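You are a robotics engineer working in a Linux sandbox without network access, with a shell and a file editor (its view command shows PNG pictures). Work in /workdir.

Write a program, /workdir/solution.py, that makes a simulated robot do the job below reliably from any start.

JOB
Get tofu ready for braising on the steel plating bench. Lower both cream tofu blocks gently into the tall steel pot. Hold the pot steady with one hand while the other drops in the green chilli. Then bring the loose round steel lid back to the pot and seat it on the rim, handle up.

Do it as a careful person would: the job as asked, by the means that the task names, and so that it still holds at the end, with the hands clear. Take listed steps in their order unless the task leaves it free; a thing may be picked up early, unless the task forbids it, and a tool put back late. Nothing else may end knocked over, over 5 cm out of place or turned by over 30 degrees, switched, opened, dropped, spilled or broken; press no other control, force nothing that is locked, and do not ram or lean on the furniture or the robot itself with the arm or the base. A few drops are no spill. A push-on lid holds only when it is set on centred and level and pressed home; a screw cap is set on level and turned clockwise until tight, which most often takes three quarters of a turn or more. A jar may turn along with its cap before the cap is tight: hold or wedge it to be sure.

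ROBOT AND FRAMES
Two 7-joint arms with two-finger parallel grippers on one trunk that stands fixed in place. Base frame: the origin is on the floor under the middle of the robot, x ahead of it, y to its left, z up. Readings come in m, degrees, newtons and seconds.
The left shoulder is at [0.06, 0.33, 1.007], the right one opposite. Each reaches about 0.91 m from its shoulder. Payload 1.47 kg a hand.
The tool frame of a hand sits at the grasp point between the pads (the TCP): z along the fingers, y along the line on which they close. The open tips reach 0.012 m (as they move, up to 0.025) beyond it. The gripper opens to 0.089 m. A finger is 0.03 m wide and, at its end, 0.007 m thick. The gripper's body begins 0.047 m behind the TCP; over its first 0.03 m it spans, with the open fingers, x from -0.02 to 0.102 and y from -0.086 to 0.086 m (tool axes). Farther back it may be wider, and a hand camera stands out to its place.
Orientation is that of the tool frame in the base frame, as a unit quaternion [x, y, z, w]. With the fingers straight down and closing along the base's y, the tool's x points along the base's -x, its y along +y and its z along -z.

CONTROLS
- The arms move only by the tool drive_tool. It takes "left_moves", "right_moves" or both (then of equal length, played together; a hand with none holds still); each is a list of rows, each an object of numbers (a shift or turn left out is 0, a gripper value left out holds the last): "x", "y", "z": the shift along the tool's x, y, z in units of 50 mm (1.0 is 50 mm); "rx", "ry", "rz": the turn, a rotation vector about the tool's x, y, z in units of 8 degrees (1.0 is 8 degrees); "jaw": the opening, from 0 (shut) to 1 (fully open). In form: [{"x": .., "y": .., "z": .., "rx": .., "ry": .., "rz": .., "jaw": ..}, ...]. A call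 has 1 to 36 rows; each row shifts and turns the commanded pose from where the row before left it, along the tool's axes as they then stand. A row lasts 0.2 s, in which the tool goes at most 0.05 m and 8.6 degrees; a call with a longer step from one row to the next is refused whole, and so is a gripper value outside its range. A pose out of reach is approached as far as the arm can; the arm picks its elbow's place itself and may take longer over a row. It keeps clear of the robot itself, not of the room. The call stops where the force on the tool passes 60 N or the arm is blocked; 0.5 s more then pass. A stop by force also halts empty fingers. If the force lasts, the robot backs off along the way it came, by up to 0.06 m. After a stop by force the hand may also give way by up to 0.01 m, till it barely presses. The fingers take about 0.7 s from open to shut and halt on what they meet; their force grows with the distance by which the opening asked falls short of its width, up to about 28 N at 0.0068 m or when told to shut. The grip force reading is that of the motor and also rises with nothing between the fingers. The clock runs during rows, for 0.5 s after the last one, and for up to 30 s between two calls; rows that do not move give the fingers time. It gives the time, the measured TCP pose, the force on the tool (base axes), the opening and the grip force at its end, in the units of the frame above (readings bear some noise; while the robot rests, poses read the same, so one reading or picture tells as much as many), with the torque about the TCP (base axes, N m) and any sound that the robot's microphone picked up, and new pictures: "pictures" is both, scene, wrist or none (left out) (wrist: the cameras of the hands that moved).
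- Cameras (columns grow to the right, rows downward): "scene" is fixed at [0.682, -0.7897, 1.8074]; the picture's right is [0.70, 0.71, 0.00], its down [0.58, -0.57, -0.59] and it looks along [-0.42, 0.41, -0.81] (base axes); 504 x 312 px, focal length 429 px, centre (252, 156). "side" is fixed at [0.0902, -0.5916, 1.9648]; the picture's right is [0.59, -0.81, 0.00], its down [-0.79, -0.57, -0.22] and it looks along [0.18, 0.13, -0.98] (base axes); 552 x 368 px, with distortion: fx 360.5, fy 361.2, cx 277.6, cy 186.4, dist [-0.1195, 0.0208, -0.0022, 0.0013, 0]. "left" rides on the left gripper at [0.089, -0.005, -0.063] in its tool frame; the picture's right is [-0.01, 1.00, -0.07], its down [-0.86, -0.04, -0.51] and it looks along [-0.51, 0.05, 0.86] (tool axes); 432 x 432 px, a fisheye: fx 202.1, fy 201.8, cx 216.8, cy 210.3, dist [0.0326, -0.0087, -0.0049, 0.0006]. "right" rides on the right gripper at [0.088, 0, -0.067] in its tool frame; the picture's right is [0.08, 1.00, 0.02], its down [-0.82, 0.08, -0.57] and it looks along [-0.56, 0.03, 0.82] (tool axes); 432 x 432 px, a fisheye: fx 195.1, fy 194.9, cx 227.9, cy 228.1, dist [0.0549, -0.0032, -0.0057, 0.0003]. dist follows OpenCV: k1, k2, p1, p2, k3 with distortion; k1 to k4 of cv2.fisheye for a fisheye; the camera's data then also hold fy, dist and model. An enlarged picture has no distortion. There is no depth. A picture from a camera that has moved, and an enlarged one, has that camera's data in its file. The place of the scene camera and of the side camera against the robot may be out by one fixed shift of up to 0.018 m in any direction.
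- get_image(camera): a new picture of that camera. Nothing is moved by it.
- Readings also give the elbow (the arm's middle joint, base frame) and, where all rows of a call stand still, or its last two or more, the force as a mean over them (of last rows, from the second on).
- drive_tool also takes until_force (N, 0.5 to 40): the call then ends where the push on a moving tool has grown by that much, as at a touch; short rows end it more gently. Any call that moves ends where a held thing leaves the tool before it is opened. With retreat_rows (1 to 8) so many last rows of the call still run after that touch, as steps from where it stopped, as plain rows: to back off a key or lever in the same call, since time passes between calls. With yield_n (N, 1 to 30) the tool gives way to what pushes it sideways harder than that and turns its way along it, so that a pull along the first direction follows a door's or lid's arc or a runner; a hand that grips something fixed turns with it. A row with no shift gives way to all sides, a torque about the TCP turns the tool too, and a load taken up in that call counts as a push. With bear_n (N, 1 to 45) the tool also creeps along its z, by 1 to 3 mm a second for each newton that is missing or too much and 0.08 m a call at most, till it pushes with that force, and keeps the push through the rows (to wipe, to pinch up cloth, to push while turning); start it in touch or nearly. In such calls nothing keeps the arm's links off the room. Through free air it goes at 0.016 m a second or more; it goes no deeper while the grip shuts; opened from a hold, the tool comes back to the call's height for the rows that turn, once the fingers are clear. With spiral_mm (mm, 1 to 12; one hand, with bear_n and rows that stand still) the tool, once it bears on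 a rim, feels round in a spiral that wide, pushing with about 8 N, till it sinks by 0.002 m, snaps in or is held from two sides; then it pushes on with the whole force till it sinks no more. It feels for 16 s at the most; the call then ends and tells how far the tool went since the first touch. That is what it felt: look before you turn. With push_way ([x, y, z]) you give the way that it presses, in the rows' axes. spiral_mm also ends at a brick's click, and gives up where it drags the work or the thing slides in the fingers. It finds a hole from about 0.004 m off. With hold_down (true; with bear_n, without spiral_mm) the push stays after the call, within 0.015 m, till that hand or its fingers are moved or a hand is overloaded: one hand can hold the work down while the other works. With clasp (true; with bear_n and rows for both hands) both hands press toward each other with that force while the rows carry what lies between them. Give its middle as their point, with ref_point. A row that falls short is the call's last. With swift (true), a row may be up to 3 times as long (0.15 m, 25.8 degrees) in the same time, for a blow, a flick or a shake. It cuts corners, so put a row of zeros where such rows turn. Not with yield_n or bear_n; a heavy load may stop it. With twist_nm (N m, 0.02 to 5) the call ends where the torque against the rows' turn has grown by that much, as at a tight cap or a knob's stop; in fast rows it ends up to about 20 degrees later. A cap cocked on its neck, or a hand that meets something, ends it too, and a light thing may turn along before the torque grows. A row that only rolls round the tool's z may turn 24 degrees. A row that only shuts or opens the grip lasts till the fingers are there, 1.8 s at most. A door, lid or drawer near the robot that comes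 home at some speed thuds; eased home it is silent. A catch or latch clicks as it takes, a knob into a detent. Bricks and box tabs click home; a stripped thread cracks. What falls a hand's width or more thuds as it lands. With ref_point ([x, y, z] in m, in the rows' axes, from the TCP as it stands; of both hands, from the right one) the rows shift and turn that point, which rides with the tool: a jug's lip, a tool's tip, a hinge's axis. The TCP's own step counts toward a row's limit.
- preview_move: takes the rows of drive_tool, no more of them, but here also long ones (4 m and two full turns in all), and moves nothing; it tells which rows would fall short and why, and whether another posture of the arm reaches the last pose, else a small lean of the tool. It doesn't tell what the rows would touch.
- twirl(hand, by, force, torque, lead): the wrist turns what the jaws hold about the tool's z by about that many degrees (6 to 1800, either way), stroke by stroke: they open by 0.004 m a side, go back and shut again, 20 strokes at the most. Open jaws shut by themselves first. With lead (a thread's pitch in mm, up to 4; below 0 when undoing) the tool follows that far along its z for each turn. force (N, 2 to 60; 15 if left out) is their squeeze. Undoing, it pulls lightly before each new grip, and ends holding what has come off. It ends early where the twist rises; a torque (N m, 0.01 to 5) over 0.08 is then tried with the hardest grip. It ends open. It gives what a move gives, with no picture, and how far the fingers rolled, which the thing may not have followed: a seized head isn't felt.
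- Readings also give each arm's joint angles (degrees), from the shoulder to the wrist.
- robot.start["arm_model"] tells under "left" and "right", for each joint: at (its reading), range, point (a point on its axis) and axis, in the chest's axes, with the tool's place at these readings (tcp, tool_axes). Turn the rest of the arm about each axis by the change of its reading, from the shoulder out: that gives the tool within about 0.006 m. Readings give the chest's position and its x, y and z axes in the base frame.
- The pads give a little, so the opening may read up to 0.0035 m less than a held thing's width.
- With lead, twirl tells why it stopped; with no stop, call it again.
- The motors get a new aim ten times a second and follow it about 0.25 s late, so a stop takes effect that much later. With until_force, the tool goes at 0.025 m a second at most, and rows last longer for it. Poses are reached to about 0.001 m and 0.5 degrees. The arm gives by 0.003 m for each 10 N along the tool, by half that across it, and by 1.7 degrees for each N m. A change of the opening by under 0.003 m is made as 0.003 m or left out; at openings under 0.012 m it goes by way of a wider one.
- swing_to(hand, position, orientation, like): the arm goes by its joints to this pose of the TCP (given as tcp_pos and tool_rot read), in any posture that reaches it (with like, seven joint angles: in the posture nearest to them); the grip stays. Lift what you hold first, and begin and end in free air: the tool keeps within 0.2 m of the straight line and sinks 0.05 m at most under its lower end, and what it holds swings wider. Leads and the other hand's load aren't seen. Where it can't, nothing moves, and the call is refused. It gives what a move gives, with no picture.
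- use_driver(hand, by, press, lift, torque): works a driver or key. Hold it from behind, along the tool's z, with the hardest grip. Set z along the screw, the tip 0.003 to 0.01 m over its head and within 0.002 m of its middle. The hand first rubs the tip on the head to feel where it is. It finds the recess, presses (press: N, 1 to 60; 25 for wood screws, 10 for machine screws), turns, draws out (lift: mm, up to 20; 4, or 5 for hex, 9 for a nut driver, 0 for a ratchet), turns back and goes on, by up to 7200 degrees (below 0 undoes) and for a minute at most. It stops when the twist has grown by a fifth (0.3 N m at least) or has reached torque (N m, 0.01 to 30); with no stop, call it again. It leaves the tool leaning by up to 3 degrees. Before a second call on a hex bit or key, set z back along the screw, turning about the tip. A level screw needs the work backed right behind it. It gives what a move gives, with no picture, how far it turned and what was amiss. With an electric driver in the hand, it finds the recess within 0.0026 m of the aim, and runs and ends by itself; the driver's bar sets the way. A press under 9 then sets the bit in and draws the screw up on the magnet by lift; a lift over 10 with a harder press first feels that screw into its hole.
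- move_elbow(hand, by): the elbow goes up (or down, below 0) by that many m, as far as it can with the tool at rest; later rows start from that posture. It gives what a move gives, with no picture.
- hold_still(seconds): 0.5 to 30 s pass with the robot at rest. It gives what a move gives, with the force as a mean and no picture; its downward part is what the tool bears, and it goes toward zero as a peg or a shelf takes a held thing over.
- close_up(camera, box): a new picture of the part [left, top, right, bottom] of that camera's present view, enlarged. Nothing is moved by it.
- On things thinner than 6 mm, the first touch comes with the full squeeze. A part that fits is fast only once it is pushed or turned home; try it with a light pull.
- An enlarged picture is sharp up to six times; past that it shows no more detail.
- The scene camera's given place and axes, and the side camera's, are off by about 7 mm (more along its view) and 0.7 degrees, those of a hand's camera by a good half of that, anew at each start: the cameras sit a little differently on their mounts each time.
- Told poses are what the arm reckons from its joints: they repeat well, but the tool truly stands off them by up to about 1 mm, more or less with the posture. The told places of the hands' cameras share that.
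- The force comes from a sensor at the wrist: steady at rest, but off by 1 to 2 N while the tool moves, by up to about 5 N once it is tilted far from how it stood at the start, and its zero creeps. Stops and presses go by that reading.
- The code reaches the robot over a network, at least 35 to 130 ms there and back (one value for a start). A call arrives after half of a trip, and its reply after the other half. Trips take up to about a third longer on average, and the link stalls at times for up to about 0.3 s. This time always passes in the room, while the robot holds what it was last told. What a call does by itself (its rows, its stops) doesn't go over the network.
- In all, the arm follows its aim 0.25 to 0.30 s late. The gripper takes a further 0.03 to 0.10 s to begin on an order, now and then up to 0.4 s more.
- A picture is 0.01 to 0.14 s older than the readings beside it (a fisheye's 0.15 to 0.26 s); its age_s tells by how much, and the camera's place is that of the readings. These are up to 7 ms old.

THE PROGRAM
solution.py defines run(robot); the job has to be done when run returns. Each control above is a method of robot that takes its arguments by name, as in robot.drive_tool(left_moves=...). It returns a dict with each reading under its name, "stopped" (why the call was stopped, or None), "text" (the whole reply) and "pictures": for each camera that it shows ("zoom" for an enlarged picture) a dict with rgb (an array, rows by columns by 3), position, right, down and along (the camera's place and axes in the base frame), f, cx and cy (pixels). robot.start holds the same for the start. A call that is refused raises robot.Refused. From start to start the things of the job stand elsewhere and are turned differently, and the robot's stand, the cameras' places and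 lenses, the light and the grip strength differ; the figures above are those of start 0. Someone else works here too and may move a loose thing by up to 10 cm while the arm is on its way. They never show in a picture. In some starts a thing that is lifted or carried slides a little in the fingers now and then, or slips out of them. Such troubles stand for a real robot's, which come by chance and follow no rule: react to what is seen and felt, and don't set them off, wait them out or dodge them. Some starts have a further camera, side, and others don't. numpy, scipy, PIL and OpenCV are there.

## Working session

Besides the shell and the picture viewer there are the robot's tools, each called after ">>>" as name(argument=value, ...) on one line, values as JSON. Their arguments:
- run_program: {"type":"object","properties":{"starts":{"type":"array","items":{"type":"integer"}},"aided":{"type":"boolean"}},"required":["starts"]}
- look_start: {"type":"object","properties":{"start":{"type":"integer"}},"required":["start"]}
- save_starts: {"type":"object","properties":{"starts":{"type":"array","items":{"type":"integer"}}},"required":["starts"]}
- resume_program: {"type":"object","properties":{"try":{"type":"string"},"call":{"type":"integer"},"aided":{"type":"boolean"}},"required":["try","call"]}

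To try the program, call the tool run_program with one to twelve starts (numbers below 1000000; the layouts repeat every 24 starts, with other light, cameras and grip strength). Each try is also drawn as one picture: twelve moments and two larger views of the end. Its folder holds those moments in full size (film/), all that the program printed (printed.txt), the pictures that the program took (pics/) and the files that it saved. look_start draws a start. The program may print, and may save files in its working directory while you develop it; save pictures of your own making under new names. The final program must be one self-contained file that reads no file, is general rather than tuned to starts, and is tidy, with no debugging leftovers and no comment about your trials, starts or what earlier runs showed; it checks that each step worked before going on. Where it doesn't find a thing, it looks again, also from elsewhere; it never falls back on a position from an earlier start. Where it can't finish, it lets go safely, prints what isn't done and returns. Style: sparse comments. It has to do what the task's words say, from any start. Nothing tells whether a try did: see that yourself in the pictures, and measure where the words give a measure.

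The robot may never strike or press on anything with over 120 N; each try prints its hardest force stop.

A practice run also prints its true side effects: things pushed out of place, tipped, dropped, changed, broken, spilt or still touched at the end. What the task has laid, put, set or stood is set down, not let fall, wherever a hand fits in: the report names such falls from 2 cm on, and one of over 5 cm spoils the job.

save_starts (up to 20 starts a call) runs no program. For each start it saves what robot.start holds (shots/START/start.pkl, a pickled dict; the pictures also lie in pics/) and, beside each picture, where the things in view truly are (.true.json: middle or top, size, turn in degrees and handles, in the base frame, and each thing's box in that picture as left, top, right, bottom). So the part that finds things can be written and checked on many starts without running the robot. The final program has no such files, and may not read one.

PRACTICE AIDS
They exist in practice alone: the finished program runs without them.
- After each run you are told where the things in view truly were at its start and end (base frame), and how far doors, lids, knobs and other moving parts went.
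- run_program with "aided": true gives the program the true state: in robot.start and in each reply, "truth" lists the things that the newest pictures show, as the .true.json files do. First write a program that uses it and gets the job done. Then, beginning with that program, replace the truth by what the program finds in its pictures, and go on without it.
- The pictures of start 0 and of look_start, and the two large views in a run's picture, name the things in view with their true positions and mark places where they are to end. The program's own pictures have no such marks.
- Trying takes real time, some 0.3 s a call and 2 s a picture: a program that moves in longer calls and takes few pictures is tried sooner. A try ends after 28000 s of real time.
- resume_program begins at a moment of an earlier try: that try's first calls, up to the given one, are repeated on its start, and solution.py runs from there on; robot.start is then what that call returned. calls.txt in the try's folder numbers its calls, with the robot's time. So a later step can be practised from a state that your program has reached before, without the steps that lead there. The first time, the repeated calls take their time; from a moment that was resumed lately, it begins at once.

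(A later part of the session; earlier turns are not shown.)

```bash
cd /workdir; cat src/70_grips.py src/72_tongs.py
```

```text
# ---------------------------------------------------------------- picking and placing

@dataclass
class Grip:
    cost: float
    pose: np.ndarray
    width: float
    opening: float


def fingertips(tips, R, width):
    return frame(tips - tip_reach(width) * R[..., 2], R)


def low_tips(tilt, roll=0.0, opening=0.0):
    """The height of the fingertips' middle at which their lowest corner just clears the bench."""
    return 0.003 + 0.016 * np.abs(np.sin(np.radians(tilt))) + (opening / 2 + 0.007) * np.abs(np.sin(np.radians(roll)))


def grips(arm, thing, poses, cost, width, slacks=(0.014, 0.007)):
    """The grips that fit, the best first. The poses are in the thing's frame."""
    poses, obstacles = thing.pose @ poses, arm.obstacles(thing)

    def with_slack(slack):
        found = ranked(cost + 80 * (slacks[0] - slack), lambda some: arm.penalty(poses[some], width + slack, obstacles))
        return (Grip(total, poses[k], width, width + slack) for total, k in found)

    return heapq.merge(*map(with_slack, slacks), key=lambda grip: grip.cost)


def pick(room, thing, grip, gaps=(0.0,), firm=3.5):
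    """Takes hold of a thing after a last look. The fingers try each of the gaps until they press that firmly."""
    arm = room.near
    arm.origin = grip
    arm.travel(raised(grip.pose, 0.06), gap=grip.opening)
    wide, zoom = room.snap(grip.pose[:3, 3], 0.09)
    if not room.agrees(thing, [zoom], 0.6) or room.glance(wide, thing):
        raise Trouble(f"the {thing.NAME} or something near it has moved")
    arm.move(raised(grip.pose, 0.035))
    if arm.feel(grip.pose, 4) and arm.miss(grip.pose) > 0.005:
        raise Trouble(f"the fingers met something above the {thing.NAME}")
    for k, gap in enumerate(gaps):
        arm.jaw(arm.gap + 0.0045 if k else gap + 0.0045, gap)
        if arm.read("finger_force") > firm:
            break
    if not arm.grips_something():
        arm.jaw(grip.opening)
        raise Trouble(f"the fingers missed the {thing.NAME}")
    arm.take(thing)


def lift(arm):
    arm.move(raised(arm.pose, 0.045), 0.012)
    arm.check_grip()


def let_go(arm, opening, rise=0.06):
    arm.leave()
    arm.jaw(opening)
    arm.move(raised(arm.pose, rise), 0.02)


def set_down(arm, poses, opening, force=1.5):
    """Puts the load down at the first of the poses that the arm gets to, and gives its number."""
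    k = arm.travel(*[raised(pose, 0.04) for pose in poses])
    arm.check_grip()
    arm.feel(raised(poses[k], -0.008), force)
    let_go(arm, opening)
    return k


def clear_hands(room):
    """Takes the far hand away, and puts back what the near one holds."""
    near, far = room.near, room.far
    with contextlib.suppress(Trouble):
        if far.miss(far.rest) > 0.01:
            far.withdraw(0.045)
    with contextlib.suppress(Trouble):
        if near.held:
            set_down(near, [near.origin.pose], near.origin.opening)
    with contextlib.suppress(Trouble):
        if not near.held and near.pose[2, 3] < room.height + 0.22:
            let_go(near, near.gap + 0.004, room.height + 0.23 - near.pose[2, 3])


@contextlib.contextmanager
def recovering(room):
    try:
        yield
    except Lost:
        raise
    except Trouble as trouble:
        print(f"Trying again, since {trouble}.")
        clear_hands(room)
        if room.near.origin:
            room.near.failed.append(room.near.origin.pose)


def over_rim(room, pose):
    return raised(pose, room.pot.rim[2] + 0.025 - carried(pose, room.near.load)[:, 2].min())


def hover_over_pot(room, plan):
    """Brings the load over the rim above one of the planned poses, looking until the pot is surely below."""
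    arm, pot = room.near, room.pot
    for _ in range(4):
        poses, before = plan(), pot.foot
        hovers = [over_rim(room, pose) for pose in poses]
        k = arm.travel(*hovers)
        arm.check_grip()
        if not room.spot(pot, room.snap(pot.rim, 0.2), 0.13):
            room.locate(pot)
        elif norm(pot.foot - before) < 0.012:
            arm.move(frame(pot.foot - before) @ hovers[k])
            return frame(pot.foot - before) @ poses[k]
    raise Trouble("the pot keeps moving")


def landed_in_pot(room, thing, shown):
    """Whether a thing that left the hand over the pot is in it: shown by a picture, or else nowhere around it."""
    pot = room.pot
    if norm(thing.foot - pot.foot) > Pot.RADIUS + 0.02:
        return False
    room.locate(pot)
    if shown(room.snap(pot.foot, 0.1)[1]):
        return True
    try:
        room.locate(thing)
    except Lost:
        return True
    return False


# ---------------------------------------------------------------- a block that is caught on the tongs

def skewer(tongs, block):
    """Of the arm that lies deepest in the block: how deep, its side, and where along it the block begins."""
    x = np.arange(0.05, Tongs.LENGTH - 0.018, 0.002)
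    depths = {side: -block.distance(tongs.place(Tongs.arm(x, side))) for side in (1, -1)}
    side = max(depths, key=lambda s: depths[s].max())
    deepest = depths[side].max()
    return deepest, side, x[np.argmax(depths[side] > min(deepest, 0) - 0.002)]


def tongs_grips(room, side, entry):
    x, tilt = choices(np.arange(0.095, min(entry - 0.02, 0.2), 0.006), [0, 10, 20, 30, 40])
    R = pointing_down(azimuth(Tongs.arm(0, side) - Tongs.arm(1, side)), tilt)
    poses = fingertips(Tongs.arm(x, side) * [1, 1, 0] + np.outer(low_tips(tilt), UP), R, 0.004)
    return grips(room.near, room.tongs, poses, 10 * np.abs(x - 0.155) + np.abs(tilt - 10) / 40, 0.004, (0.018, 0.010))


def nudge_tongs(room, block):
    """Swings the tongs' tips a little away from a block that only touches them."""
    tongs, arm = room.tongs, room.near
    _, side, entry = skewer(tongs, block)
    away = np.sign(Tongs.arm(entry, side)[1] - tongs.local(block.foot)[1])
    grip, = few(tongs_grips(room, side, entry), 1, "take the tongs")
    swung = tongs.pose @ frame(R=turn(away * 0.12 * UP)) @ inv(tongs.pose) @ grip.pose
    pick(room, tongs, grip)
    arm.move(raised(swung, 0.002), 0.004)
    let_go(arm, grip.opening)


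def hinge_grips():
    """Poses in the tongs' frame that clamp both arms from the side, just ahead of the hinge."""
    way, up = choices([-90, -75, -60, -45, 45, 60, 75, 90], [1, -1])
    z, y = heading(way), np.outer(up, UP)
    return fingertips([0.05, 0, Tongs.MIDDLE] + 0.02 * z, np.stack([np.cross(y, z), y, z], -1), 0.018)


def plan_strip(room, block, grip, side):
    """Where to hold the tongs, tips down over a free place, so that both hands can work on them.

    Gives the cost, the near hand's pose there and past the tip, and the far hand's pose.
    """
    near, far, tongs = room.near, room.far, room.tongs
    hold = inv(tongs.pose) @ grip.pose
    tip, along = Tongs.arm(Tongs.LENGTH, side), unit(Tongs.arm(1, side) - Tongs.arm(0, side))
    past = frame(along * (Tongs.LENGTH + 0.02 - hold[0, 3])) @ hold
    load = tongs.local(np.vstack([tongs.body(), block.body()]))
    clamps = hinge_grips()
    apart = ArmShape(hold, 0.02, []).distance(carried(clamps, hand_points(0.04))).min(1)
    clamps, crowding = clamps[apart > 0.002], tight(apart[apart > 0.002], 0.002, 0.02)

    pitched = frame(R=turn(np.outer(np.radians([16, 22]), [0, 1, 0]))) @ frame(-tip)
    pitched[:, 2, 3] += np.maximum(0.024, 0.003 - carried(pitched, load)[..., 2].min(1))
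    spots = room.spots(block.foot, 0.35, 0.04, [block, tongs])
    k, yaw, pitch = choices(np.arange(len(spots)), tongs.yaw + np.arange(-120, 121, 15), [0, 1])
    poses = frame(spots[k], turn(np.outer(np.radians(yaw), UP))) @ pitched[pitch]
    ends = poses @ past
    ends[:, 2, 3] += np.maximum(room.height + 0.004 - carried(ends, hand_points(0.01)[:60])[..., 2].min(1), 0)
    landing = room.free(spots[k] + 0.065 * heading(yaw), [block])
    stretch = norm(poses[:, :3, 3] - far.chain.shoulder)
    cost = (tight(landing, 0.05, 0.08) + tight(0.9 - stretch, 0, 0.25) + norm(spots[k] - block.foot)
            + np.abs(yaw - tongs.yaw) / 300 + 0.1 * pitch + 0.7 * (room.bench.room(spots[k] - 0.17 * heading(yaw)) == 0))
    fixed = [thing for thing in room.things() if thing not in (block, tongs)]

    def clamp_costs(some, obstacles):
        options = (poses[some, None] @ clamps).reshape(-1, 4, 4)
        reach = norm(options[:, :3, 3] - 0.247 * options[:, :3, 2] - far.chain.shoulder)
        costs = in_turn(lambda i: np.where(reach[i] < 0.7, 0, np.inf),
                        lambda i: far.penalty(options[i], 0.04, obstacles, 0.02))(np.arange(len(options)))
        return costs.reshape(len(some), -1) + crowding

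    found = ranked(cost, in_turn(lambda some: near.penalty(ends[some], 0.03, fixed),
                                 lambda some: near.penalty(poses[some] @ hold, 0.03, fixed, load=carried(inv(hold), load)),
                                 lambda some: clamp_costs(some, fixed).min(1, initial=np.inf)), 60)
    plans = []
    for total, best in itertools.islice(found, 12):
        shapes = [near.shape(poses[best] @ hold, 0.02), near.shape(ends[best], 0.02)]
        costs = clamp_costs([best], fixed + shapes)[0]
        if np.isfinite(costs.min()):
            plans.append((total + costs.min(), poses[best] @ hold, ends[best], poses[best] @ clamps[costs.argmin()]))
        if len(plans) == 3:
            break
    return min(plans, key=lambda plan: plan[0], default=None)


def push_off(arm, hold, end):
    """Runs the fingers along the tongs' arm and over its tip, then takes the arm again where they were."""
    arm.jaw(0.010)
    for _ in range(4):
        with contextlib.suppress(Trouble):
            if arm.miss(end) > 0.004:
                arm.move(end, 0.006)
    arm.jaw(0.036)
    for way_back in ([hold], [raised(end, 0.04), raised(hold, 0.04), raised(hold, -0.008)], [raised(hold, -0.02)]):
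        with contextlib.suppress(Trouble):
            if not any(arm.feel(pose, 4) for pose in way_back):
                arm.jaw(0.0)
                if arm.grips_something():
                    return True
                arm.jaw(0.036)
    return False


def strip(room, block, home):
    """Slides a block off the tongs' arm while the other hand holds the hinge, and puts the tongs back."""
    near, far, tongs = room.near, room.far, room.tongs
    _, side, entry = skewer(tongs, block)
    plans = ((grip, plan_strip(room, block, grip, side)) for grip in itertools.islice(tongs_grips(room, side, entry), 3))
    grip, (_, hold, end, clamp) = few(((grip, plan) for grip, plan in plans if plan), 1, "free the block from the tongs")[0]
    back = replace(grip, pose=home @ inv(tongs.pose) @ grip.pose)

    pick(room, tongs, grip)
    alone = near.held, near.load, back
    near.take(tongs, block)
    lift(near)
    near.travel(raised(hold, 0.035), step=0.015)
    near.move(hold, 0.006)
    near.check_grip()
    far.travel(clamp @ frame(-0.06 * UP), gap=0.055)
    far.feel(clamp, 5)
    far.jaw(0.0)
    if not far.grips_something():
        raise Trouble("the fingers missed the tongs' hinge")
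    near.leave()
    block.foot = at_height(end[:3, 3] - 0.05 * end[:3, 0], room.height)
    if not push_off(near, hold, end):
        far.feel(raised(clamp, -0.05), 6)
        raise Trouble("the fingers missed the tongs")
    near.held, near.load, near.origin = alone
    far.withdraw(0.055)
    lift(near)
    set_down(near, [back.pose], back.opening, 3)


def restore_tongs(room, home):
    tongs = room.tongs
    for _ in range(4):
        with recovering(room):
            room.locate(tongs)
            if norm(tongs.body() - carried(home, tongs.local(tongs.body()))).mean() < 0.03:
                return
            options = heapq.merge(*[tongs_grips(room, side, Tongs.LENGTH) for side in (1, -1)], key=lambda grip: grip.cost)
            grip, = few(options, 1, "take the tongs")
            back = home @ inv(tongs.pose) @ grip.pose
            pick(room, tongs, grip)
            lift(room.near)
            set_down(room.near, [back], grip.opening, 3)
    print("The tongs aren't back in their place.")
```

```bash
cd /workdir; cat src/74_tofu.py src/76_chilli.py src/78_lid.py src/90_run.py
```

```text
# ---------------------------------------------------------------- the tofu

SQUEEZES = np.arange(0.0045, 0.013, 0.0015)
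POT_TILT, POT_OFFSET = 10, 0.022


def tipping_grips(block):
    """Slanted grips on a flat block's width, from which it can be turned onto its end."""
    yaw, tilt, ahead = choices([0, 180], [50, 45, 55, 40, -30, -22], [0.002, -0.007, 0.011])
    tips = (np.sign(tilt) * ahead)[:, None] * heading(yaw) + np.outer(low_tips(tilt), UP)
    width = block.size[1] * block.scale
    return fingertips(tips, pointing_down(yaw, tilt), width), 30 * np.abs(ahead - 0.002) + 0.4 * (tilt < 0), width


def plain_grips(block, lengthwise):
    yaw, tilt, roll, ahead = choices([90 * lengthwise, 180 + 90 * lengthwise], [0, 15, 30, -15], [0, 10, -10],
                                     [0, 0.01, -0.01, 0.02, -0.02])
    width = block.size[0 if lengthwise else 1] * block.scale
    tips = ahead[:, None] * heading(yaw) + np.outer(low_tips(tilt, roll, width + 0.014), UP)
    cost = 40 * np.abs(ahead) + np.abs(tilt) / 100 + np.abs(roll) / 15 + 0.2 * lengthwise
    return fingertips(tips, pointing_down(yaw, tilt, roll), width), cost, width


def top_grips(block):
    """Grips on the top of an upright block's thin sides."""
    yaw = np.array([0, 180])
    width = block.size[1] * block.scale
    tips = -0.006 * (block.size == Block.ON_END) * heading(yaw) + (block.size[2] * block.scale - 0.019) * UP
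    return fingertips(tips, pointing_down(yaw, POT_TILT), width), np.zeros(2), width


def plan_place(room, block, grip, size):
    """The best places to put the block down in that attitude, such that its next grip fits there."""
    arm, obstacles = room.near, room.near.obstacles(block)
    hold = inv(block.pose) @ grip.pose
    if size != block.size:
        upright = turn(np.pi / 2 * UP) @ turn([0, np.copysign(np.pi / 2, hold[0, 2]), 0])
        hold = frame(size[2] * block.scale / 2 * UP, upright) @ frame(-block.size[2] * block.scale / 2 * UP) @ hold
    after = replace(block, size=size)
    nexts, next_costs, width = tipping_grips(after) if size == Block.FLAT else top_grips(after)
    nexts = nexts[next_costs == 0][::2] if size == Block.FLAT else nexts
    spots = room.spots(block.foot, 0.35, 0.05, [block])
    k, yaw = choices(np.arange(len(spots)), np.arange(0, 360, 15))
    stands = frame(spots[k], turn(np.outer(np.radians(yaw), UP)))
    poses = stands @ hold
    cost = (2 * norm(spots[k] - block.foot) + tight(room.free(spots[k], [block]), 0.05, 0.08)
            + np.abs(wrap(azimuth(poses[:, :3, 1]) - azimuth(grip.pose[:3, 1]))) / 300)
    found = ranked(cost, in_turn(
        lambda some: arm.penalty(poses[some], grip.opening, obstacles),
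        lambda some: np.min([arm.penalty(stands[some] @ pose, width + 0.014, obstacles) for pose in nexts], axis=0)))
    found = list(itertools.islice(found, 30))[::5]
    afters = [replace(after, foot=spots[k[best]], yaw=yaw[best]) for _, best in found]
    return found and (grip.cost + found[0][0], grip, [after.pose @ hold for after in afters], afters)


def rearrange(room, block, reluctance):
    """Stands a flat block on its end or, where the hand has no room for that, moves it to a better place."""
    arm, plans = room.near, []
    flat = block.size == Block.FLAT
    if flat:
        for grip in itertools.islice(grips(arm, block, *tipping_grips(block)), 4):
            plans += filter(None, [plan_place(room, block, grip, Block.ON_END)])
            if plans and plans[-1][0] < grip.cost + 1:
                break
    if not plans or min(plan[0] for plan in plans) > reluctance:
        families = [plain_grips(block, False), plain_grips(block, True)]
        options = heapq.merge(*[grips(arm, block, *family) for family in families], key=lambda grip: grip.cost)
        moves = filter(None, (plan_place(room, block, grip, block.size) for grip in itertools.islice(options, 3)))
        plans += [(cost + reluctance - 1, *rest) for cost, *rest in itertools.islice(moves, 1)]
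    _, grip, poses, afters = few(sorted(plans, key=lambda plan: plan[0]), 1, "take the tofu")[0]
    pick(room, block, grip, grip.width - SQUEEZES)
    lift(arm)
    vars(block).update(vars(afters[set_down(arm, poses, grip.opening)]))


def lower(room, block, taken):
    """Lowers an upright block onto the pot's floor, away from the places already taken."""
    arm, pot = room.near, room.pot
    grip, = few(grips(arm, block, *top_grips(block)), 1, "take the tofu")
    pick(room, block, grip, grip.width - SQUEEZES)
    lift(arm)
    blocked = []

    def plan():
        yaw = np.arange(0, 360, 10)
        poses = frame(pot.rim + POT_OFFSET * heading(yaw), pointing_down(yaw, POT_TILT))
        poses[:, 2, 3] += pot.foot[2] + Pot.FLOOR - carried(poses[0], arm.load)[:, 2].min()
        cost = arm.penalty(poses, arm.gap, arm.obstacles(pot), 0.2)
        for place in taken:
            cost = cost + tight(np.abs(wrap(yaw - azimuth(place) - pot.yaw)), 110, 200)
        for way in blocked:
            cost = cost + (np.abs(wrap(yaw - way)) < 15)
        order = np.argsort(cost if taken else cost + np.minimum(np.roll(cost, 18), 2))
        return few(poses[order[np.isfinite(cost[order])]], 6, "reach into the pot")

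    for attempt in range(3):
        pose = hover_over_pot(room, plan)
        hover = arm.pose
        arm.feel(raised(pose, -0.008), 1.5)
        arm.check_grip()
        if arm.pose[2, 3] < pose[2, 3] + 0.018 or attempt == 2:
            break
        blocked.append(azimuth(pose[:3, 0]))
        arm.move(hover, 0.02)
    if arm.pose[2, 3] > pot.rim[2] - 0.02:
        raise Trouble("the tofu doesn't go into the pot")
    let_go(arm, grip.width + 0.004, pot.rim[2] + 0.06 - arm.pose[2, 3])


def tofu_into_pot(room):
    pot, tongs, home = room.pot, room.tongs, None
    taken, nudges, moves = [], collections.Counter(), collections.Counter()

    def one_more(view):
        inside = [block for block, score in find(Block(), [view], pot.place(Pot.FLOOR * UP), 0.06) if score > 0.55]
        taken[:] = [pot.local(block.foot) for block in inside] or [pot.local(room.blocks[0].foot)]
        return len(inside) + len(room.blocks) > 2

    room.blocks.sort(key=lambda block: -tongs.distance(block.middle) if tongs else 0)
    for _ in range(24):
        block = room.blocks[0]
        with recovering(room):
            if landed_in_pot(room, block, one_more):
                room.blocks.remove(block)
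                if room.blocks:
                    continue
                return home is None or restore_tongs(room, home)
            views = room.locate(block)
            if tongs and tongs.distance(block.middle) < 0.1 and not room.spot(tongs, views, 0.06):
                room.locate(tongs)
            depth = skewer(tongs, block)[0] if tongs else -1
            if depth > -0.005:
                home = tongs.pose if home is None else home
                if depth < 0.006 and nudges[block] < 2:
                    nudge_tongs(room, block)
                    nudges[block] += 1
                else:
                    strip(room, block, home)
            elif block.size == Block.FLAT:
                moves[block] += 1
                rearrange(room, block, 1.0 + moves[block])
            else:
                lower(room, block, taken)
    raise Trouble("every try went wrong")


# ---------------------------------------------------------------- the chilli

def chilli_grips(chilli):
    way, tilt, roll, along = choices([0, 180], [10, 25, 40, -5, -20], [0, 10, -10, 20, -20], np.arange(-0.02, 0.041, 0.01))
    width = 2 * Chilli.RADIUS * chilli.scale
    tips = xyz(along, 0, low_tips(tilt, roll, width + 0.01) - 0.001)
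    cost = 25 * np.abs(along - 0.01) + np.abs(tilt - 5) / 50 + np.abs(roll) / 15
    return fingertips(tips, pointing_down(way, tilt, roll), width), cost, width


def handle_grips():
    """Poses in the pot's frame that pinch the wire of either handle, and what each costs."""
    x, y, z = Pot.EAR
    wires = np.array([(x, 0, 0), (x, 0.018, 0), (x, -0.018, 0), (0.102, y, 90), (0.102, -y, -90)])
    k, side, slope, skew, flip = choices(np.arange(len(wires)), [0, 180], np.radians([0, 15, 30, 45, 60]),
                                         np.radians([0, 20, -20, 40, -40, 60, -60]), [1, -1])
    out, along = heading(wires[k, 2]), heading(wires[k, 2] + 90)
    c, s = np.cos(slope)[:, None], np.sin(slope)[:, None]
    fingers = np.sin(skew)[:, None] * along - np.cos(skew)[:, None] * (c * out + s * UP)
    closing = flip[:, None] * (c * UP - s * out)
    poses = fingertips(xyz(wires[k, 0], wires[k, 1], z) + 0.013 * fingers,
                       np.stack([np.cross(closing, fingers), closing, fingers], -1), 0.01)
    return frame(R=turn(np.outer(np.radians(side), UP))) @ poses, 0.1 * k + slope / 4 + np.abs(skew) / 2


def drop_poses(room, pot):
    """Poses with the chilli in the middle of the pot and as deep as the hand fits, the best first."""
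    arm = room.near
    yaw, tilt, depth = choices(np.arange(0, 360, 20), [0, 10, 20], np.arange(0.04, 0.091, 0.01))
    R = pointing_down(yaw, tilt)
    middle = (arm.load.min(0) + arm.load.max(0)) / 2
    poses = frame(pot.rim - np.outer(depth, UP) - R @ middle, R)
    walls, obstacles = [OpenPot(**vars(pot))], arm.obstacles(room.pot)
    found = ranked(30 * (0.09 - depth), in_turn(
        lambda some: tight(arm.hand_room(poses[some], 0.028, walls, arm.load), 0.002, 0.006),
        lambda some: arm.penalty(poses[some], 0.028, obstacles, 0.12)))
    return (poses[k] for _, k in found)


def plan_hold(room, pot):
    """The far hand's grips on a handle that leave the near arm its room, the best first."""
    near, far = room.near, room.far
    poses, cost = handle_grips()
    poses[:, :3, 3] += (pot.scale - 1) * poses[:, :3, 3]
    poses = pot.pose @ poses
    obstacles = [thing for thing in room.things() if thing is not room.pot] + [OpenPot(**vars(pot))]
    away = azimuth(pot.foot - near.chain.shoulder)
    obstacles += [near.shape(frame(pot.rim + z * UP, pointing_down(away, 10)), 0.02) for z in (-0.06, 0.06)]
    found = ranked(cost, in_turn(lambda some: far.penalty(poses[some], 0.03, obstacles, 0),
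                                 lambda some: far.penalty(poses[some] @ frame(-0.06 * UP), 0.03, obstacles) / 2))
    return ((total, poses[k]) for total, k in found)


def holding_place(room):
    """The nearest pose to which the pot can be slid so that the far hand reaches a handle with ease."""
    near, far, pot = room.near, room.far, room.pot
    spots = room.spots(pot.foot, 0.3, 0.07, [pot])
    ways = np.linspace(pot.foot, spots, 8)
    room_on_way = np.min([thing.distance(ways) for thing in room.things() if thing is not pot], axis=0)
    spots = spots[room_on_way.min(0) > min(0.095, room_on_way[0, 0] - 0.003)]
    k, swing = choices(np.arange(len(spots)), np.arange(-75, 76, 25))
    ears = spots[k, None] + Pot.EAR[0] * heading(pot.yaw + swing[:, None] + [-25, 0, 25, 155, 180, 205]) + Pot.EAR[2] * UP
    cost = (6 * norm(spots[k] - pot.foot) + np.abs(swing) / 100 + tight(room.bench.room(spots[k]), 0.07, 0.095)
            + tight(0.9 - norm(ears - far.chain.shoulder).min(1), 0, 0.15) + tight(room.bench.distance(ears).min(1), 0.01, 0.04)
            + tight(rod_distance(near.chain.shoulder, far.chain.shoulder, spots[k] + 0.15 * UP), 0.08, 0.2)
            + tight(norm(ears - near.chain.shoulder).min(1), 0.11, 0.15))
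    places = [replace(pot, foot=spots[k[i]], yaw=pot.yaw + swing[i]) for i in range(len(k))]
    found = ranked(cost, lambda some: [next(plan_hold(room, places[i]), [np.inf])[0] / 3 for i in some], 4)
    return places[few(found, 1, "hold the pot")[0][1]].pose


def slide_pot(room, target):
    """Draws the pot over the bench by its rim."""
    arm, pot = room.near, room.pot
    yaw, side, tilt = choices(np.arange(0, 360, 15), [90, -90], [0, 15])
    tips = pot.scale * (Pot.RADIUS - 0.002) * heading(yaw) + (pot.scale * Pot.HEIGHT - 0.028) * UP
    poses = fingertips(tips, pointing_down(yaw + side, tilt), 0.006)
    cost = np.abs(wrap(yaw + pot.yaw - azimuth(target[:3, 3] - pot.foot), 180)) / 60 + tilt / 40
    cost += arm.penalty(target @ poses, 0.03, arm.obstacles(pot))
    grip, = few(grips(arm, pot, poses, cost, 0.006, (0.024,)), 1, "take the pot")
    path = straight(pot.pose, target, 0.004) @ inv(pot.pose) @ grip.pose
    pick(room, pot, grip)
    try:
        arm.follow(path, until_force=20)
    finally:
        let_go(arm, grip.opening)


def hold_pot(room):
    """Grips a handle with the far hand, while the near hand waits beside the pot and watches it."""
    far, pot = room.far, room.pot
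    for _ in range(3):
        room.locate(pot, azimuth(far.chain.shoulder - pot.foot) - 40 * far.chain.outward)
        poses = [pose for _, pose in few(plan_hold(room, pot), 5, "hold the pot")]
        pose = poses[far.travel(*[pose @ frame(-0.06 * UP) for pose in poses], gap=0.03)]
        if room.agrees(pot, room.snap(pot.rim, 0.17)[1:], 0.7):
            blocked = far.feel(pose, 3) and far.miss(pose) > 0.008
            far.jaw(0.03 * blocked)
            if blocked or not far.grips_something():
                raise Trouble("the fingers missed the pot's handle")
            return
        far.withdraw(0.03)
    raise Trouble("the pot keeps moving")


def drop_in(room):
    near, far, pot = room.near, room.far, room.pot
    poses = few(drop_poses(room, pot), 8, "reach into the pot")
    pose = poses[near.travel(*[over_rim(room, pose) for pose in poses])]
    near.check_grip()
    near.feel(pose, 2)
    if carried(near.pose, near.load)[:, 2].max() > pot.rim[2] - 0.01 or not far.grips_something():
        raise Trouble("the chilli doesn't go into the held pot")
    let_go(near, 0.028, pot.rim[2] + 0.06 - near.pose[2, 3])
    far.withdraw(0.03)


def chilli_into_pot(room):
    near, pot, chilli = room.near, room.pot, room.chilli
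    home, holds = None, 0

    def green(view):
        floor = level_grid(pot.place(0.02 * UP), 0.07, 0.001)
        return (view.sample(view.tints, view.project(floor))[..., GREEN - CREAM] > 0.15).sum() > 60

    for _ in range(12):
        with recovering(room):
            if room.chilli is None:
                if home is None or room.locate(pot) and norm(pot.body() - carried(home, pot.local(pot.body()))).max() < 0.025:
                    return
                slide_pot(room, home)
            elif landed_in_pot(room, chilli, green):
                room.chilli = None
            elif holds > 2 or next(plan_hold(room, pot), [np.inf])[0] > 5:
                home, holds = pot.pose if home is None else home, 0
                slide_pot(room, holding_place(room))
                room.locate(pot)
            else:
                room.locate(chilli)
                grip, = few(grips(near, chilli, *chilli_grips(chilli), (0.016, 0.008)), 1, "take the chilli")
                pick(room, chilli, grip, np.arange(grip.width + 0.002, 0.007, -0.0006), 2.5)
                lift(near)
                holds += 1
                hold_pot(room)
                drop_in(room)
    raise Trouble("every try went wrong")


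# ---------------------------------------------------------------- the lid

def lid_grips(lid):
    way, tilt, roll, along = choices([0, 180], [0, 15, 30, -15], [0, 12, -12], [0, 0.012, -0.012])
    R = pointing_down(way, tilt, roll)
    tips = xyz(along, 0, Lid.BAR_HEIGHT * lid.scale) + 0.016 * R[..., 2]
    return fingertips(tips, R, 0.009), 40 * np.abs(along) + np.abs(tilt) / 60 + np.abs(roll) / 20, 0.009


def seat_lid(room):
    """Lowers the held lid onto the rim, with the camera over a handle to see that the pot is still there."""
    arm, pot, lid = room.near, room.pot, room.lid
    for _ in range(3):
        yaw = np.arange(0, 360, 10)
        poses = frame(pot.rim, turn(np.outer(np.radians(yaw), UP))) @ inv(arm.held[lid])
        cost = np.abs(wrap(azimuth(poses[:, :3, 0]) - pot.yaw, 180)) / 40
        found = ranked(cost, lambda some: arm.penalty(poses[some], 0.03, arm.obstacles()))
        poses = [poses[k] for _, k in few(found, 8, "seat the lid")]
        pose = poses[arm.travel(*[raised(pose, 0.03) for pose in poses])]
        arm.check_grip()
        views = room.snap(pot.rim + 0.08 * pose[:3, 0], 0.2)
        if room.agrees(pot, views, 0.5):
            arm.feel(raised(pose, -0.008), 4)
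            let_go(arm, 0.03)
            lid.foot = pot.rim
            return
        room.locate(pot)
    raise Trouble("the pot keeps moving")


def lid_onto_pot(room):
    arm, pot, lid = room.near, room.pot, room.lid
    for _ in range(7):
        with recovering(room):
            room.locate(lid)
            if norm(lid.foot - pot.rim) < 0.005:
                return
            pick(room, lid, *few(grips(arm, lid, *lid_grips(lid), (0.02, 0.012)), 1, "take the lid"))
            lift(arm)
            seat_lid(room)
    raise Trouble("every try went wrong")


def run(robot):
    room = Room(robot)
    steps = [("both tofu blocks into the pot", tofu_into_pot),
             ("the chilli into the held pot", chilli_into_pot),
             ("the lid onto the pot", lid_onto_pot)]
    try:
        room.survey()
        while steps:
            steps[0][1](room)
            steps.pop(0)
    except (Trouble, robot.Refused) as trouble:
        print(f"Stopped, since {trouble}. Not done: {'; '.join(name for name, _ in steps)}.")
    clear_hands(room)
    with contextlib.suppress(Trouble):
        room.near.park()
```

>>> run_program(starts=[15], aided=true)

```text
start 15: the program ran to its end; ended at 439 s after 245 calls; force stops 0; side effects: none; picture: runs/039_start15/film.png
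truly, at the start (base frame, m): tofu block middle [0.532, -0.344, 0.83]; soup pot middle [0.464, -0.538, 0.905], turned 147.0 degrees; tofu block middle [0.624, -0.252, 0.83]; chilli middle [0.535, -0.226, 0.825], turned 175.0 degrees; pot lid middle [0.003, -0.708, 0.835], turned 132.0 degrees
truly, at the end (base frame, m): tofu block middle [0.495, -0.52, 0.856]; soup pot middle [0.465, -0.538, 0.905], turned 147.0 degrees; tofu block middle [0.435, -0.555, 0.856]; chilli middle [0.467, -0.53, 0.828], turned 108.0 degrees; pot lid middle [0.466, -0.538, 1.015], turned -30.0 degrees
truly, parts that move: induction plate heat dial turns from 210 (shut) to 0 (open) degrees: 210 at the start, 210 to 210 on the way, 210 at the end; rice cooker lid turns from 0 (shut) to 88 (open) degrees: -0 at the start, -0 to -0 on the way, -0 at the end; rice cooker lid latch turns from 0 (shut) to 20 (open) degrees: -0 at the start, -0 to -0 on the way, -0 at the end
```

>>> run_program(starts=[0,1,2,3,4,5,6,8,9,10,16,21], aided=true)

```text
start 0: the program ran to its end; ended at 577 s after 296 calls; force stops 0; side effects: none; picture: runs/040_start0/film.png
truly, at the start (base frame, m): tofu block middle [0.524, -0.366, 0.834]; soup pot middle [0.385, -0.459, 0.909], turned 83.0 degrees; tofu block middle [0.623, -0.277, 0.834]; chilli middle [0.562, -0.183, 0.829], turned -128.0 degrees; pot lid middle [0.065, -0.669, 0.839], turned -112.0 degrees
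truly, at the end (base frame, m): tofu block middle [0.396, -0.426, 0.859]; soup pot middle [0.385, -0.459, 0.909], turned 83.0 degrees; tofu block middle [0.371, -0.493, 0.859]; chilli middle [0.382, -0.461, 0.833], turned 158.0 degrees; pot lid middle [0.386, -0.46, 1.019], turned 80.0 degrees
truly, parts that move: induction plate heat dial turns from 210 (shut) to 0 (open) degrees: 210 at the start, 210 to 210 on the way, 210 at the end; microwave time dial turns from 0 (shut) to 330 (open) degrees: 0 at the start, 0 to 0 on the way, 0 at the end
101: right hand lost what it held.

start 1: the program ran to its end; ended at 486 s after 254 calls; force stops 0; side effects: none; picture: runs/040_start1/film.png
truly, at the start (base frame, m): tofu block middle [0.534, -0.345, 0.827]; soup pot middle [0.403, -0.518, 0.902], turned 144.0 degrees; tofu block middle [0.629, -0.252, 0.827]; chilli middle [0.536, -0.165, 0.822], turned -124.0 degrees; pot lid middle [0.159, -0.637, 0.832], turned 115.0 degrees
truly, at the end (base frame, m): tofu block middle [0.433, -0.503, 0.852]; soup pot middle [0.403, -0.518, 0.902], turned 144.0 degrees; tofu block middle [0.374, -0.536, 0.852]; chilli middle [0.41, -0.549, 0.869], turned 139.0 degrees; pot lid middle [0.406, -0.519, 1.012], turned -40.0 degrees
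truly, parts that move: induction plate heat dial turns from 210 (shut) to 0 (open) degrees: 210 at the start, 210 to 210 on the way, 210 at the end

start 2: the program ran to its end; ended at 458 s after 262 calls; force stops 0; side effects: none; picture: runs/040_start2/film.png
truly, at the start (base frame, m): tofu block middle [0.541, -0.309, 0.84]; soup pot middle [0.426, -0.439, 0.915], turned -35.0 degrees; tofu block middle [0.634, -0.218, 0.84]; chilli middle [0.583, -0.355, 0.835], turned -139.0 degrees; pot lid middle [0.076, -0.688, 0.846], turned -39.0 degrees
truly, at the end (base frame, m): tofu block middle [0.397, -0.456, 0.866]; soup pot middle [0.426, -0.438, 0.915], turned -34.0 degrees; tofu block middle [0.456, -0.422, 0.866]; chilli middle [0.416, -0.433, 0.838], turned 141.0 degrees; pot lid middle [0.427, -0.439, 1.026], turned -30.0 degrees
truly, parts that move: induction plate heat dial turns from 210 (shut) to 0 (open) degrees: 210 at the start, 210 to 210 on the way, 210 at the end; fan switch turns from 0 (shut) to 34 (open) degrees: -0 at the start, -0 to -0 on the way, -0 at the end; microwave time dial turns from 0 (shut) to 330 (open) degrees: 0 at the start, 0 to 0 on the way, 0 at the end; rice cooker lid latch turns from 0 (shut) to 20 (open) degrees: -0 at the start, -0 to -0 on the way, -0 at the end
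187: right hand lost what it held.

start 3: the program ran to its end; ended at 494 s after 261 calls; force stops 0; side effects: tongs tipped; tongs was pushed out of place; picture: runs/040_start3/film.png
truly, at the start (base frame, m): tofu block middle [0.557, -0.275, 0.833]; soup pot middle [0.424, -0.371, 0.908], turned 125.0 degrees; tofu block middle [0.644, -0.175, 0.833]; chilli middle [0.56, -0.065, 0.828], turned 129.0 degrees; pot lid middle [0.262, -0.527, 0.838], turned 159.0 degrees
truly, at the end (base frame, m): tofu block middle [0.437, -0.34, 0.859]; soup pot middle [0.424, -0.371, 0.908], turned 125.0 degrees; tofu block middle [0.459, -0.194, 0.848]; chilli middle [0.56, -0.065, 0.828], turned 129.0 degrees; pot lid middle [0.262, -0.527, 0.838], turned 159.0 degrees
truly, parts that move: induction plate heat dial turns from 210 (shut) to 0 (open) degrees: 210 at the start, 210 to 210 on the way, 210 at the end
169: right hand lost what it held.
217: right hand lost what it held.
236: right hand lost what it held.
Stopped, since the tofu block is nowhere to be seen. Not done: both tofu blocks into the pot; the chilli into the held pot; the lid onto the pot.

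start 4: the program ran to its end; ended at 254 s after 117 calls; force stops 0; side effects: none; picture: runs/040_start4/film.png
truly, at the start (base frame, m): tofu block middle [0.57, -0.334, 0.831]; soup pot middle [0.427, -0.389, 0.906], turned -38.0 degrees; tofu block middle [0.657, -0.239, 0.832]; chilli middle [0.671, -0.092, 0.826], turned -168.0 degrees; pot lid middle [0.208, -0.606, 0.836], turned -66.0 degrees
truly, at the end (base frame, m): tofu block middle [0.568, -0.182, 0.85]; soup pot middle [0.427, -0.389, 0.906], turned -38.0 degrees; tofu block middle [0.657, -0.239, 0.832]; chilli middle [0.671, -0.092, 0.826], turned -168.0 degrees; pot lid middle [0.208, -0.606, 0.836], turned -66.0 degrees
truly, parts that move: induction plate heat dial turns from 210 (shut) to 0 (open) degrees: 210 at the start, 210 to 210 on the way, 210 at the end
Stopped, since the tofu block is nowhere to be seen. Not done: both tofu blocks into the pot; the chilli into the held pot; the lid onto the pot.

start 5: the program ran to its end; ended at 542 s after 271 calls; force stops 0; side effects: none; picture: runs/040_start5/film.png
truly, at the start (base frame, m): tofu block middle [0.546, -0.352, 0.826]; soup pot middle [0.402, -0.486, 0.901], turned -34.0 degrees; tofu block middle [0.642, -0.262, 0.826]; chilli middle [0.44, -0.276, 0.821], turned 25.0 degrees; pot lid middle [0.114, -0.615, 0.831], turned 137.0 degrees
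truly, at the end (base frame, m): tofu block middle [0.428, -0.469, 0.851]; soup pot middle [0.402, -0.486, 0.901], turned -34.0 degrees; tofu block middle [0.373, -0.502, 0.851]; chilli middle [0.396, -0.479, 0.827], turned 124.0 degrees; pot lid middle [0.402, -0.486, 1.011], turned -30.0 degrees
truly, parts that move: induction plate heat dial turns from 210 (shut) to 0 (open) degrees: 210 at the start, 210 to 210 on the way, 210 at the end; microwave time dial turns from 0 (shut) to 330 (open) degrees: 0 at the start, 0 to 0 on the way, 0 at the end

start 6: the program ran to its end; ended at 291 s after 150 calls; force stops 0; side effects: soup pot tipped; soup pot was pushed out of place; takeaway tray was pushed out of place; picture: runs/040_start6/film.png
truly, at the start (base frame, m): tofu block middle [0.576, -0.309, 0.83]; soup pot middle [0.415, -0.459, 0.905], turned 151.0 degrees; tofu block middle [0.667, -0.217, 0.83]; chilli middle [0.747, -0.196, 0.825], turned -11.0 degrees; pot lid middle [0.114, -0.646, 0.835], turned -147.0 degrees
truly, at the end (base frame, m): tofu block middle [0.576, -0.309, 0.83]; soup pot middle [0.279, -0.7, 0.917], turned 64.0 degrees; tofu block middle [0.667, -0.217, 0.83]; chilli middle [0.747, -0.196, 0.825], turned -11.0 degrees; pot lid middle [0.114, -0.646, 0.835], turned -147.0 degrees
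truly, parts that move: induction plate heat dial turns from 210 (shut) to 0 (open) degrees: 210 at the start, 210 to 210 on the way, 210 at the end; rice cooker lid latch turns from 0 (shut) to 20 (open) degrees: -0 at the start, -0 to -0 on the way, -0 at the end; rice cooker lid turns from 0 (shut) to 88 (open) degrees: -0 at the start, -0 to -0 on the way, -0 at the end; fan switch turns from 0 (shut) to 34 (open) degrees: -0 at the start, -0 to -0 on the way, -0 at the end; microwave time dial turns from 0 (shut) to 330 (open) degrees: 0 at the start, 0 to 0 on the way, 0 at the end
Stopped, since there is no room to look from. Not done: both tofu blocks into the pot; the chilli into the held pot; the lid onto the pot.

start 8: the program ran to its end; ended at 606 s after 345 calls; force stops 0; side effects: chilli broken; picture: runs/040_start8/film.png
truly, at the start (base frame, m): tofu block middle [0.547, -0.304, 0.835]; soup pot middle [0.452, -0.454, 0.91], turned 123.0 degrees; tofu block middle [0.632, -0.207, 0.836]; chilli middle [0.573, -0.16, 0.83], turned 24.0 degrees; pot lid middle [0.146, -0.641, 0.84], turned -106.0 degrees
truly, at the end (base frame, m): tofu block middle [0.482, -0.437, 0.86]; soup pot middle [0.452, -0.453, 0.91], turned 123.0 degrees; tofu block middle [0.424, -0.47, 0.86]; chilli middle [0.46, -0.451, 0.902], turned 9.0 degrees; pot lid middle [0.453, -0.449, 1.02], turned 120.0 degrees
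truly, parts that move: induction plate heat dial turns from 210 (shut) to 0 (open) degrees: 210 at the start, 210 to 210 on the way, 210 at the end; microwave time dial turns from 0 (shut) to 330 (open) degrees: 0 at the start, 0 to 0 on the way, 0 at the end
220: right hand lost what it held.
248: right hand lost what it held.
315: right hand lost what it held.

start 9: the program ran to its end; ended at 418 s after 232 calls; force stops 0; side effects: none; picture: runs/040_start9/film.png
truly, at the start (base frame, m): tofu block middle [0.519, -0.336, 0.827]; soup pot middle [0.409, -0.483, 0.902], turned 29.0 degrees; tofu block middle [0.611, -0.24, 0.827]; chilli middle [0.524, -0.222, 0.822], turned -56.0 degrees; pot lid middle [0.102, -0.614, 0.832], turned 131.0 degrees; takeaway tray middle [0.307, -0.758, 0.836], turned -136.0 degrees
truly, at the end (base frame, m): tofu block middle [0.447, -0.474, 0.852]; soup pot middle [0.41, -0.486, 0.902], turned 25.0 degrees; tofu block middle [0.371, -0.506, 0.852]; chilli middle [0.405, -0.465, 0.827], turned 24.0 degrees; pot lid middle [0.413, -0.487, 1.012], turned 29.0 degrees
truly, parts that move: induction plate heat dial turns from 210 (shut) to 0 (open) degrees: 210 at the start, 210 to 210 on the way, 210 at the end

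start 10: the program ran to its end; ended at 523 s after 315 calls; force stops 0; side effects: none; picture: runs/040_start10/film.png
truly, at the start (base frame, m): tofu block middle [0.533, -0.396, 0.828]; soup pot middle [0.418, -0.536, 0.903], turned 128.0 degrees; tofu block middle [0.633, -0.31, 0.828]; chilli middle [0.514, -0.474, 0.823], turned -63.0 degrees; pot lid middle [0.157, -0.61, 0.833], turned -172.0 degrees
truly, at the end (base frame, m): tofu block middle [0.449, -0.518, 0.853]; soup pot middle [0.418, -0.536, 0.903], turned 129.0 degrees; tofu block middle [0.387, -0.552, 0.853]; chilli middle [0.421, -0.535, 0.827], turned -60.0 degrees; pot lid middle [0.419, -0.537, 1.013], turned 130.0 degrees
truly, parts that move: induction plate heat dial turns from 210 (shut) to 0 (open) degrees: 210 at the start, 210 to 210 on the way, 210 at the end
66: right hand lost what it held.
229: fingers missed the chilli.

start 16: the program ran to its end; ended at 376 s after 210 calls; force stops 0; side effects: soup pot was pushed out of place; picture: runs/040_start16/film.png
truly, at the start (base frame, m): tofu block middle [0.706, -0.182, 0.826]; soup pot middle [0.538, -0.264, 0.901], turned -167.0 degrees; tofu block middle [0.797, -0.091, 0.827]; chilli middle [0.707, -0.029, 0.821], turned 128.0 degrees; pot lid middle [0.272, -0.491, 0.832], turned -42.0 degrees
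truly, at the end (base frame, m): tofu block middle [0.58, -0.207, 0.846]; soup pot middle [0.472, -0.386, 0.901], turned 115.0 degrees; tofu block middle [0.797, -0.091, 0.827]; chilli middle [0.707, -0.029, 0.821], turned 128.0 degrees; pot lid middle [0.272, -0.491, 0.832], turned -42.0 degrees
truly, parts that move: induction plate heat dial turns from 210 (shut) to 0 (open) degrees: 210 at the start, 210 to 210 on the way, 210 at the end; fan switch turns from 0 (shut) to 34 (open) degrees: -0 at the start, -0 to -0 on the way, -0 at the end
Stopped, since the tofu block is nowhere to be seen. Not done: both tofu blocks into the pot; the chilli into the held pot; the lid onto the pot.

start 21: the program ran to its end; ended at 320 s after 162 calls; force stops 0; side effects: none; picture: runs/040_start21/film.png
truly, at the start (base frame, m): tofu block middle [0.348, -0.633, 0.844]; soup pot middle [0.152, -0.574, 0.919], turned 117.0 degrees; tofu block middle [0.477, -0.648, 0.844]; chilli middle [0.596, -0.58, 0.839], turned 58.0 degrees; pot lid middle [-0.066, -0.524, 0.849], turned 176.0 degrees
truly, at the end (base frame, m): tofu block middle [0.185, -0.563, 0.869]; soup pot middle [0.152, -0.574, 0.919], turned 117.0 degrees; tofu block middle [0.118, -0.589, 0.869]; chilli middle [0.596, -0.58, 0.839], turned 58.0 degrees; pot lid middle [-0.066, -0.524, 0.849], turned 176.0 degrees
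truly, parts that move: induction plate heat dial turns from 210 (shut) to 0 (open) degrees: 210 at the start, 210 to 210 on the way, 210 at the end
161:re is no room to hold the pot.
161:re is no room to hold the pot.
161:re is no room to hold the pot.
161:re is no room to hold the pot.
Stopped, since every try went wrong. Not done: the chilli into the held pot; the lid onto the pot.
```

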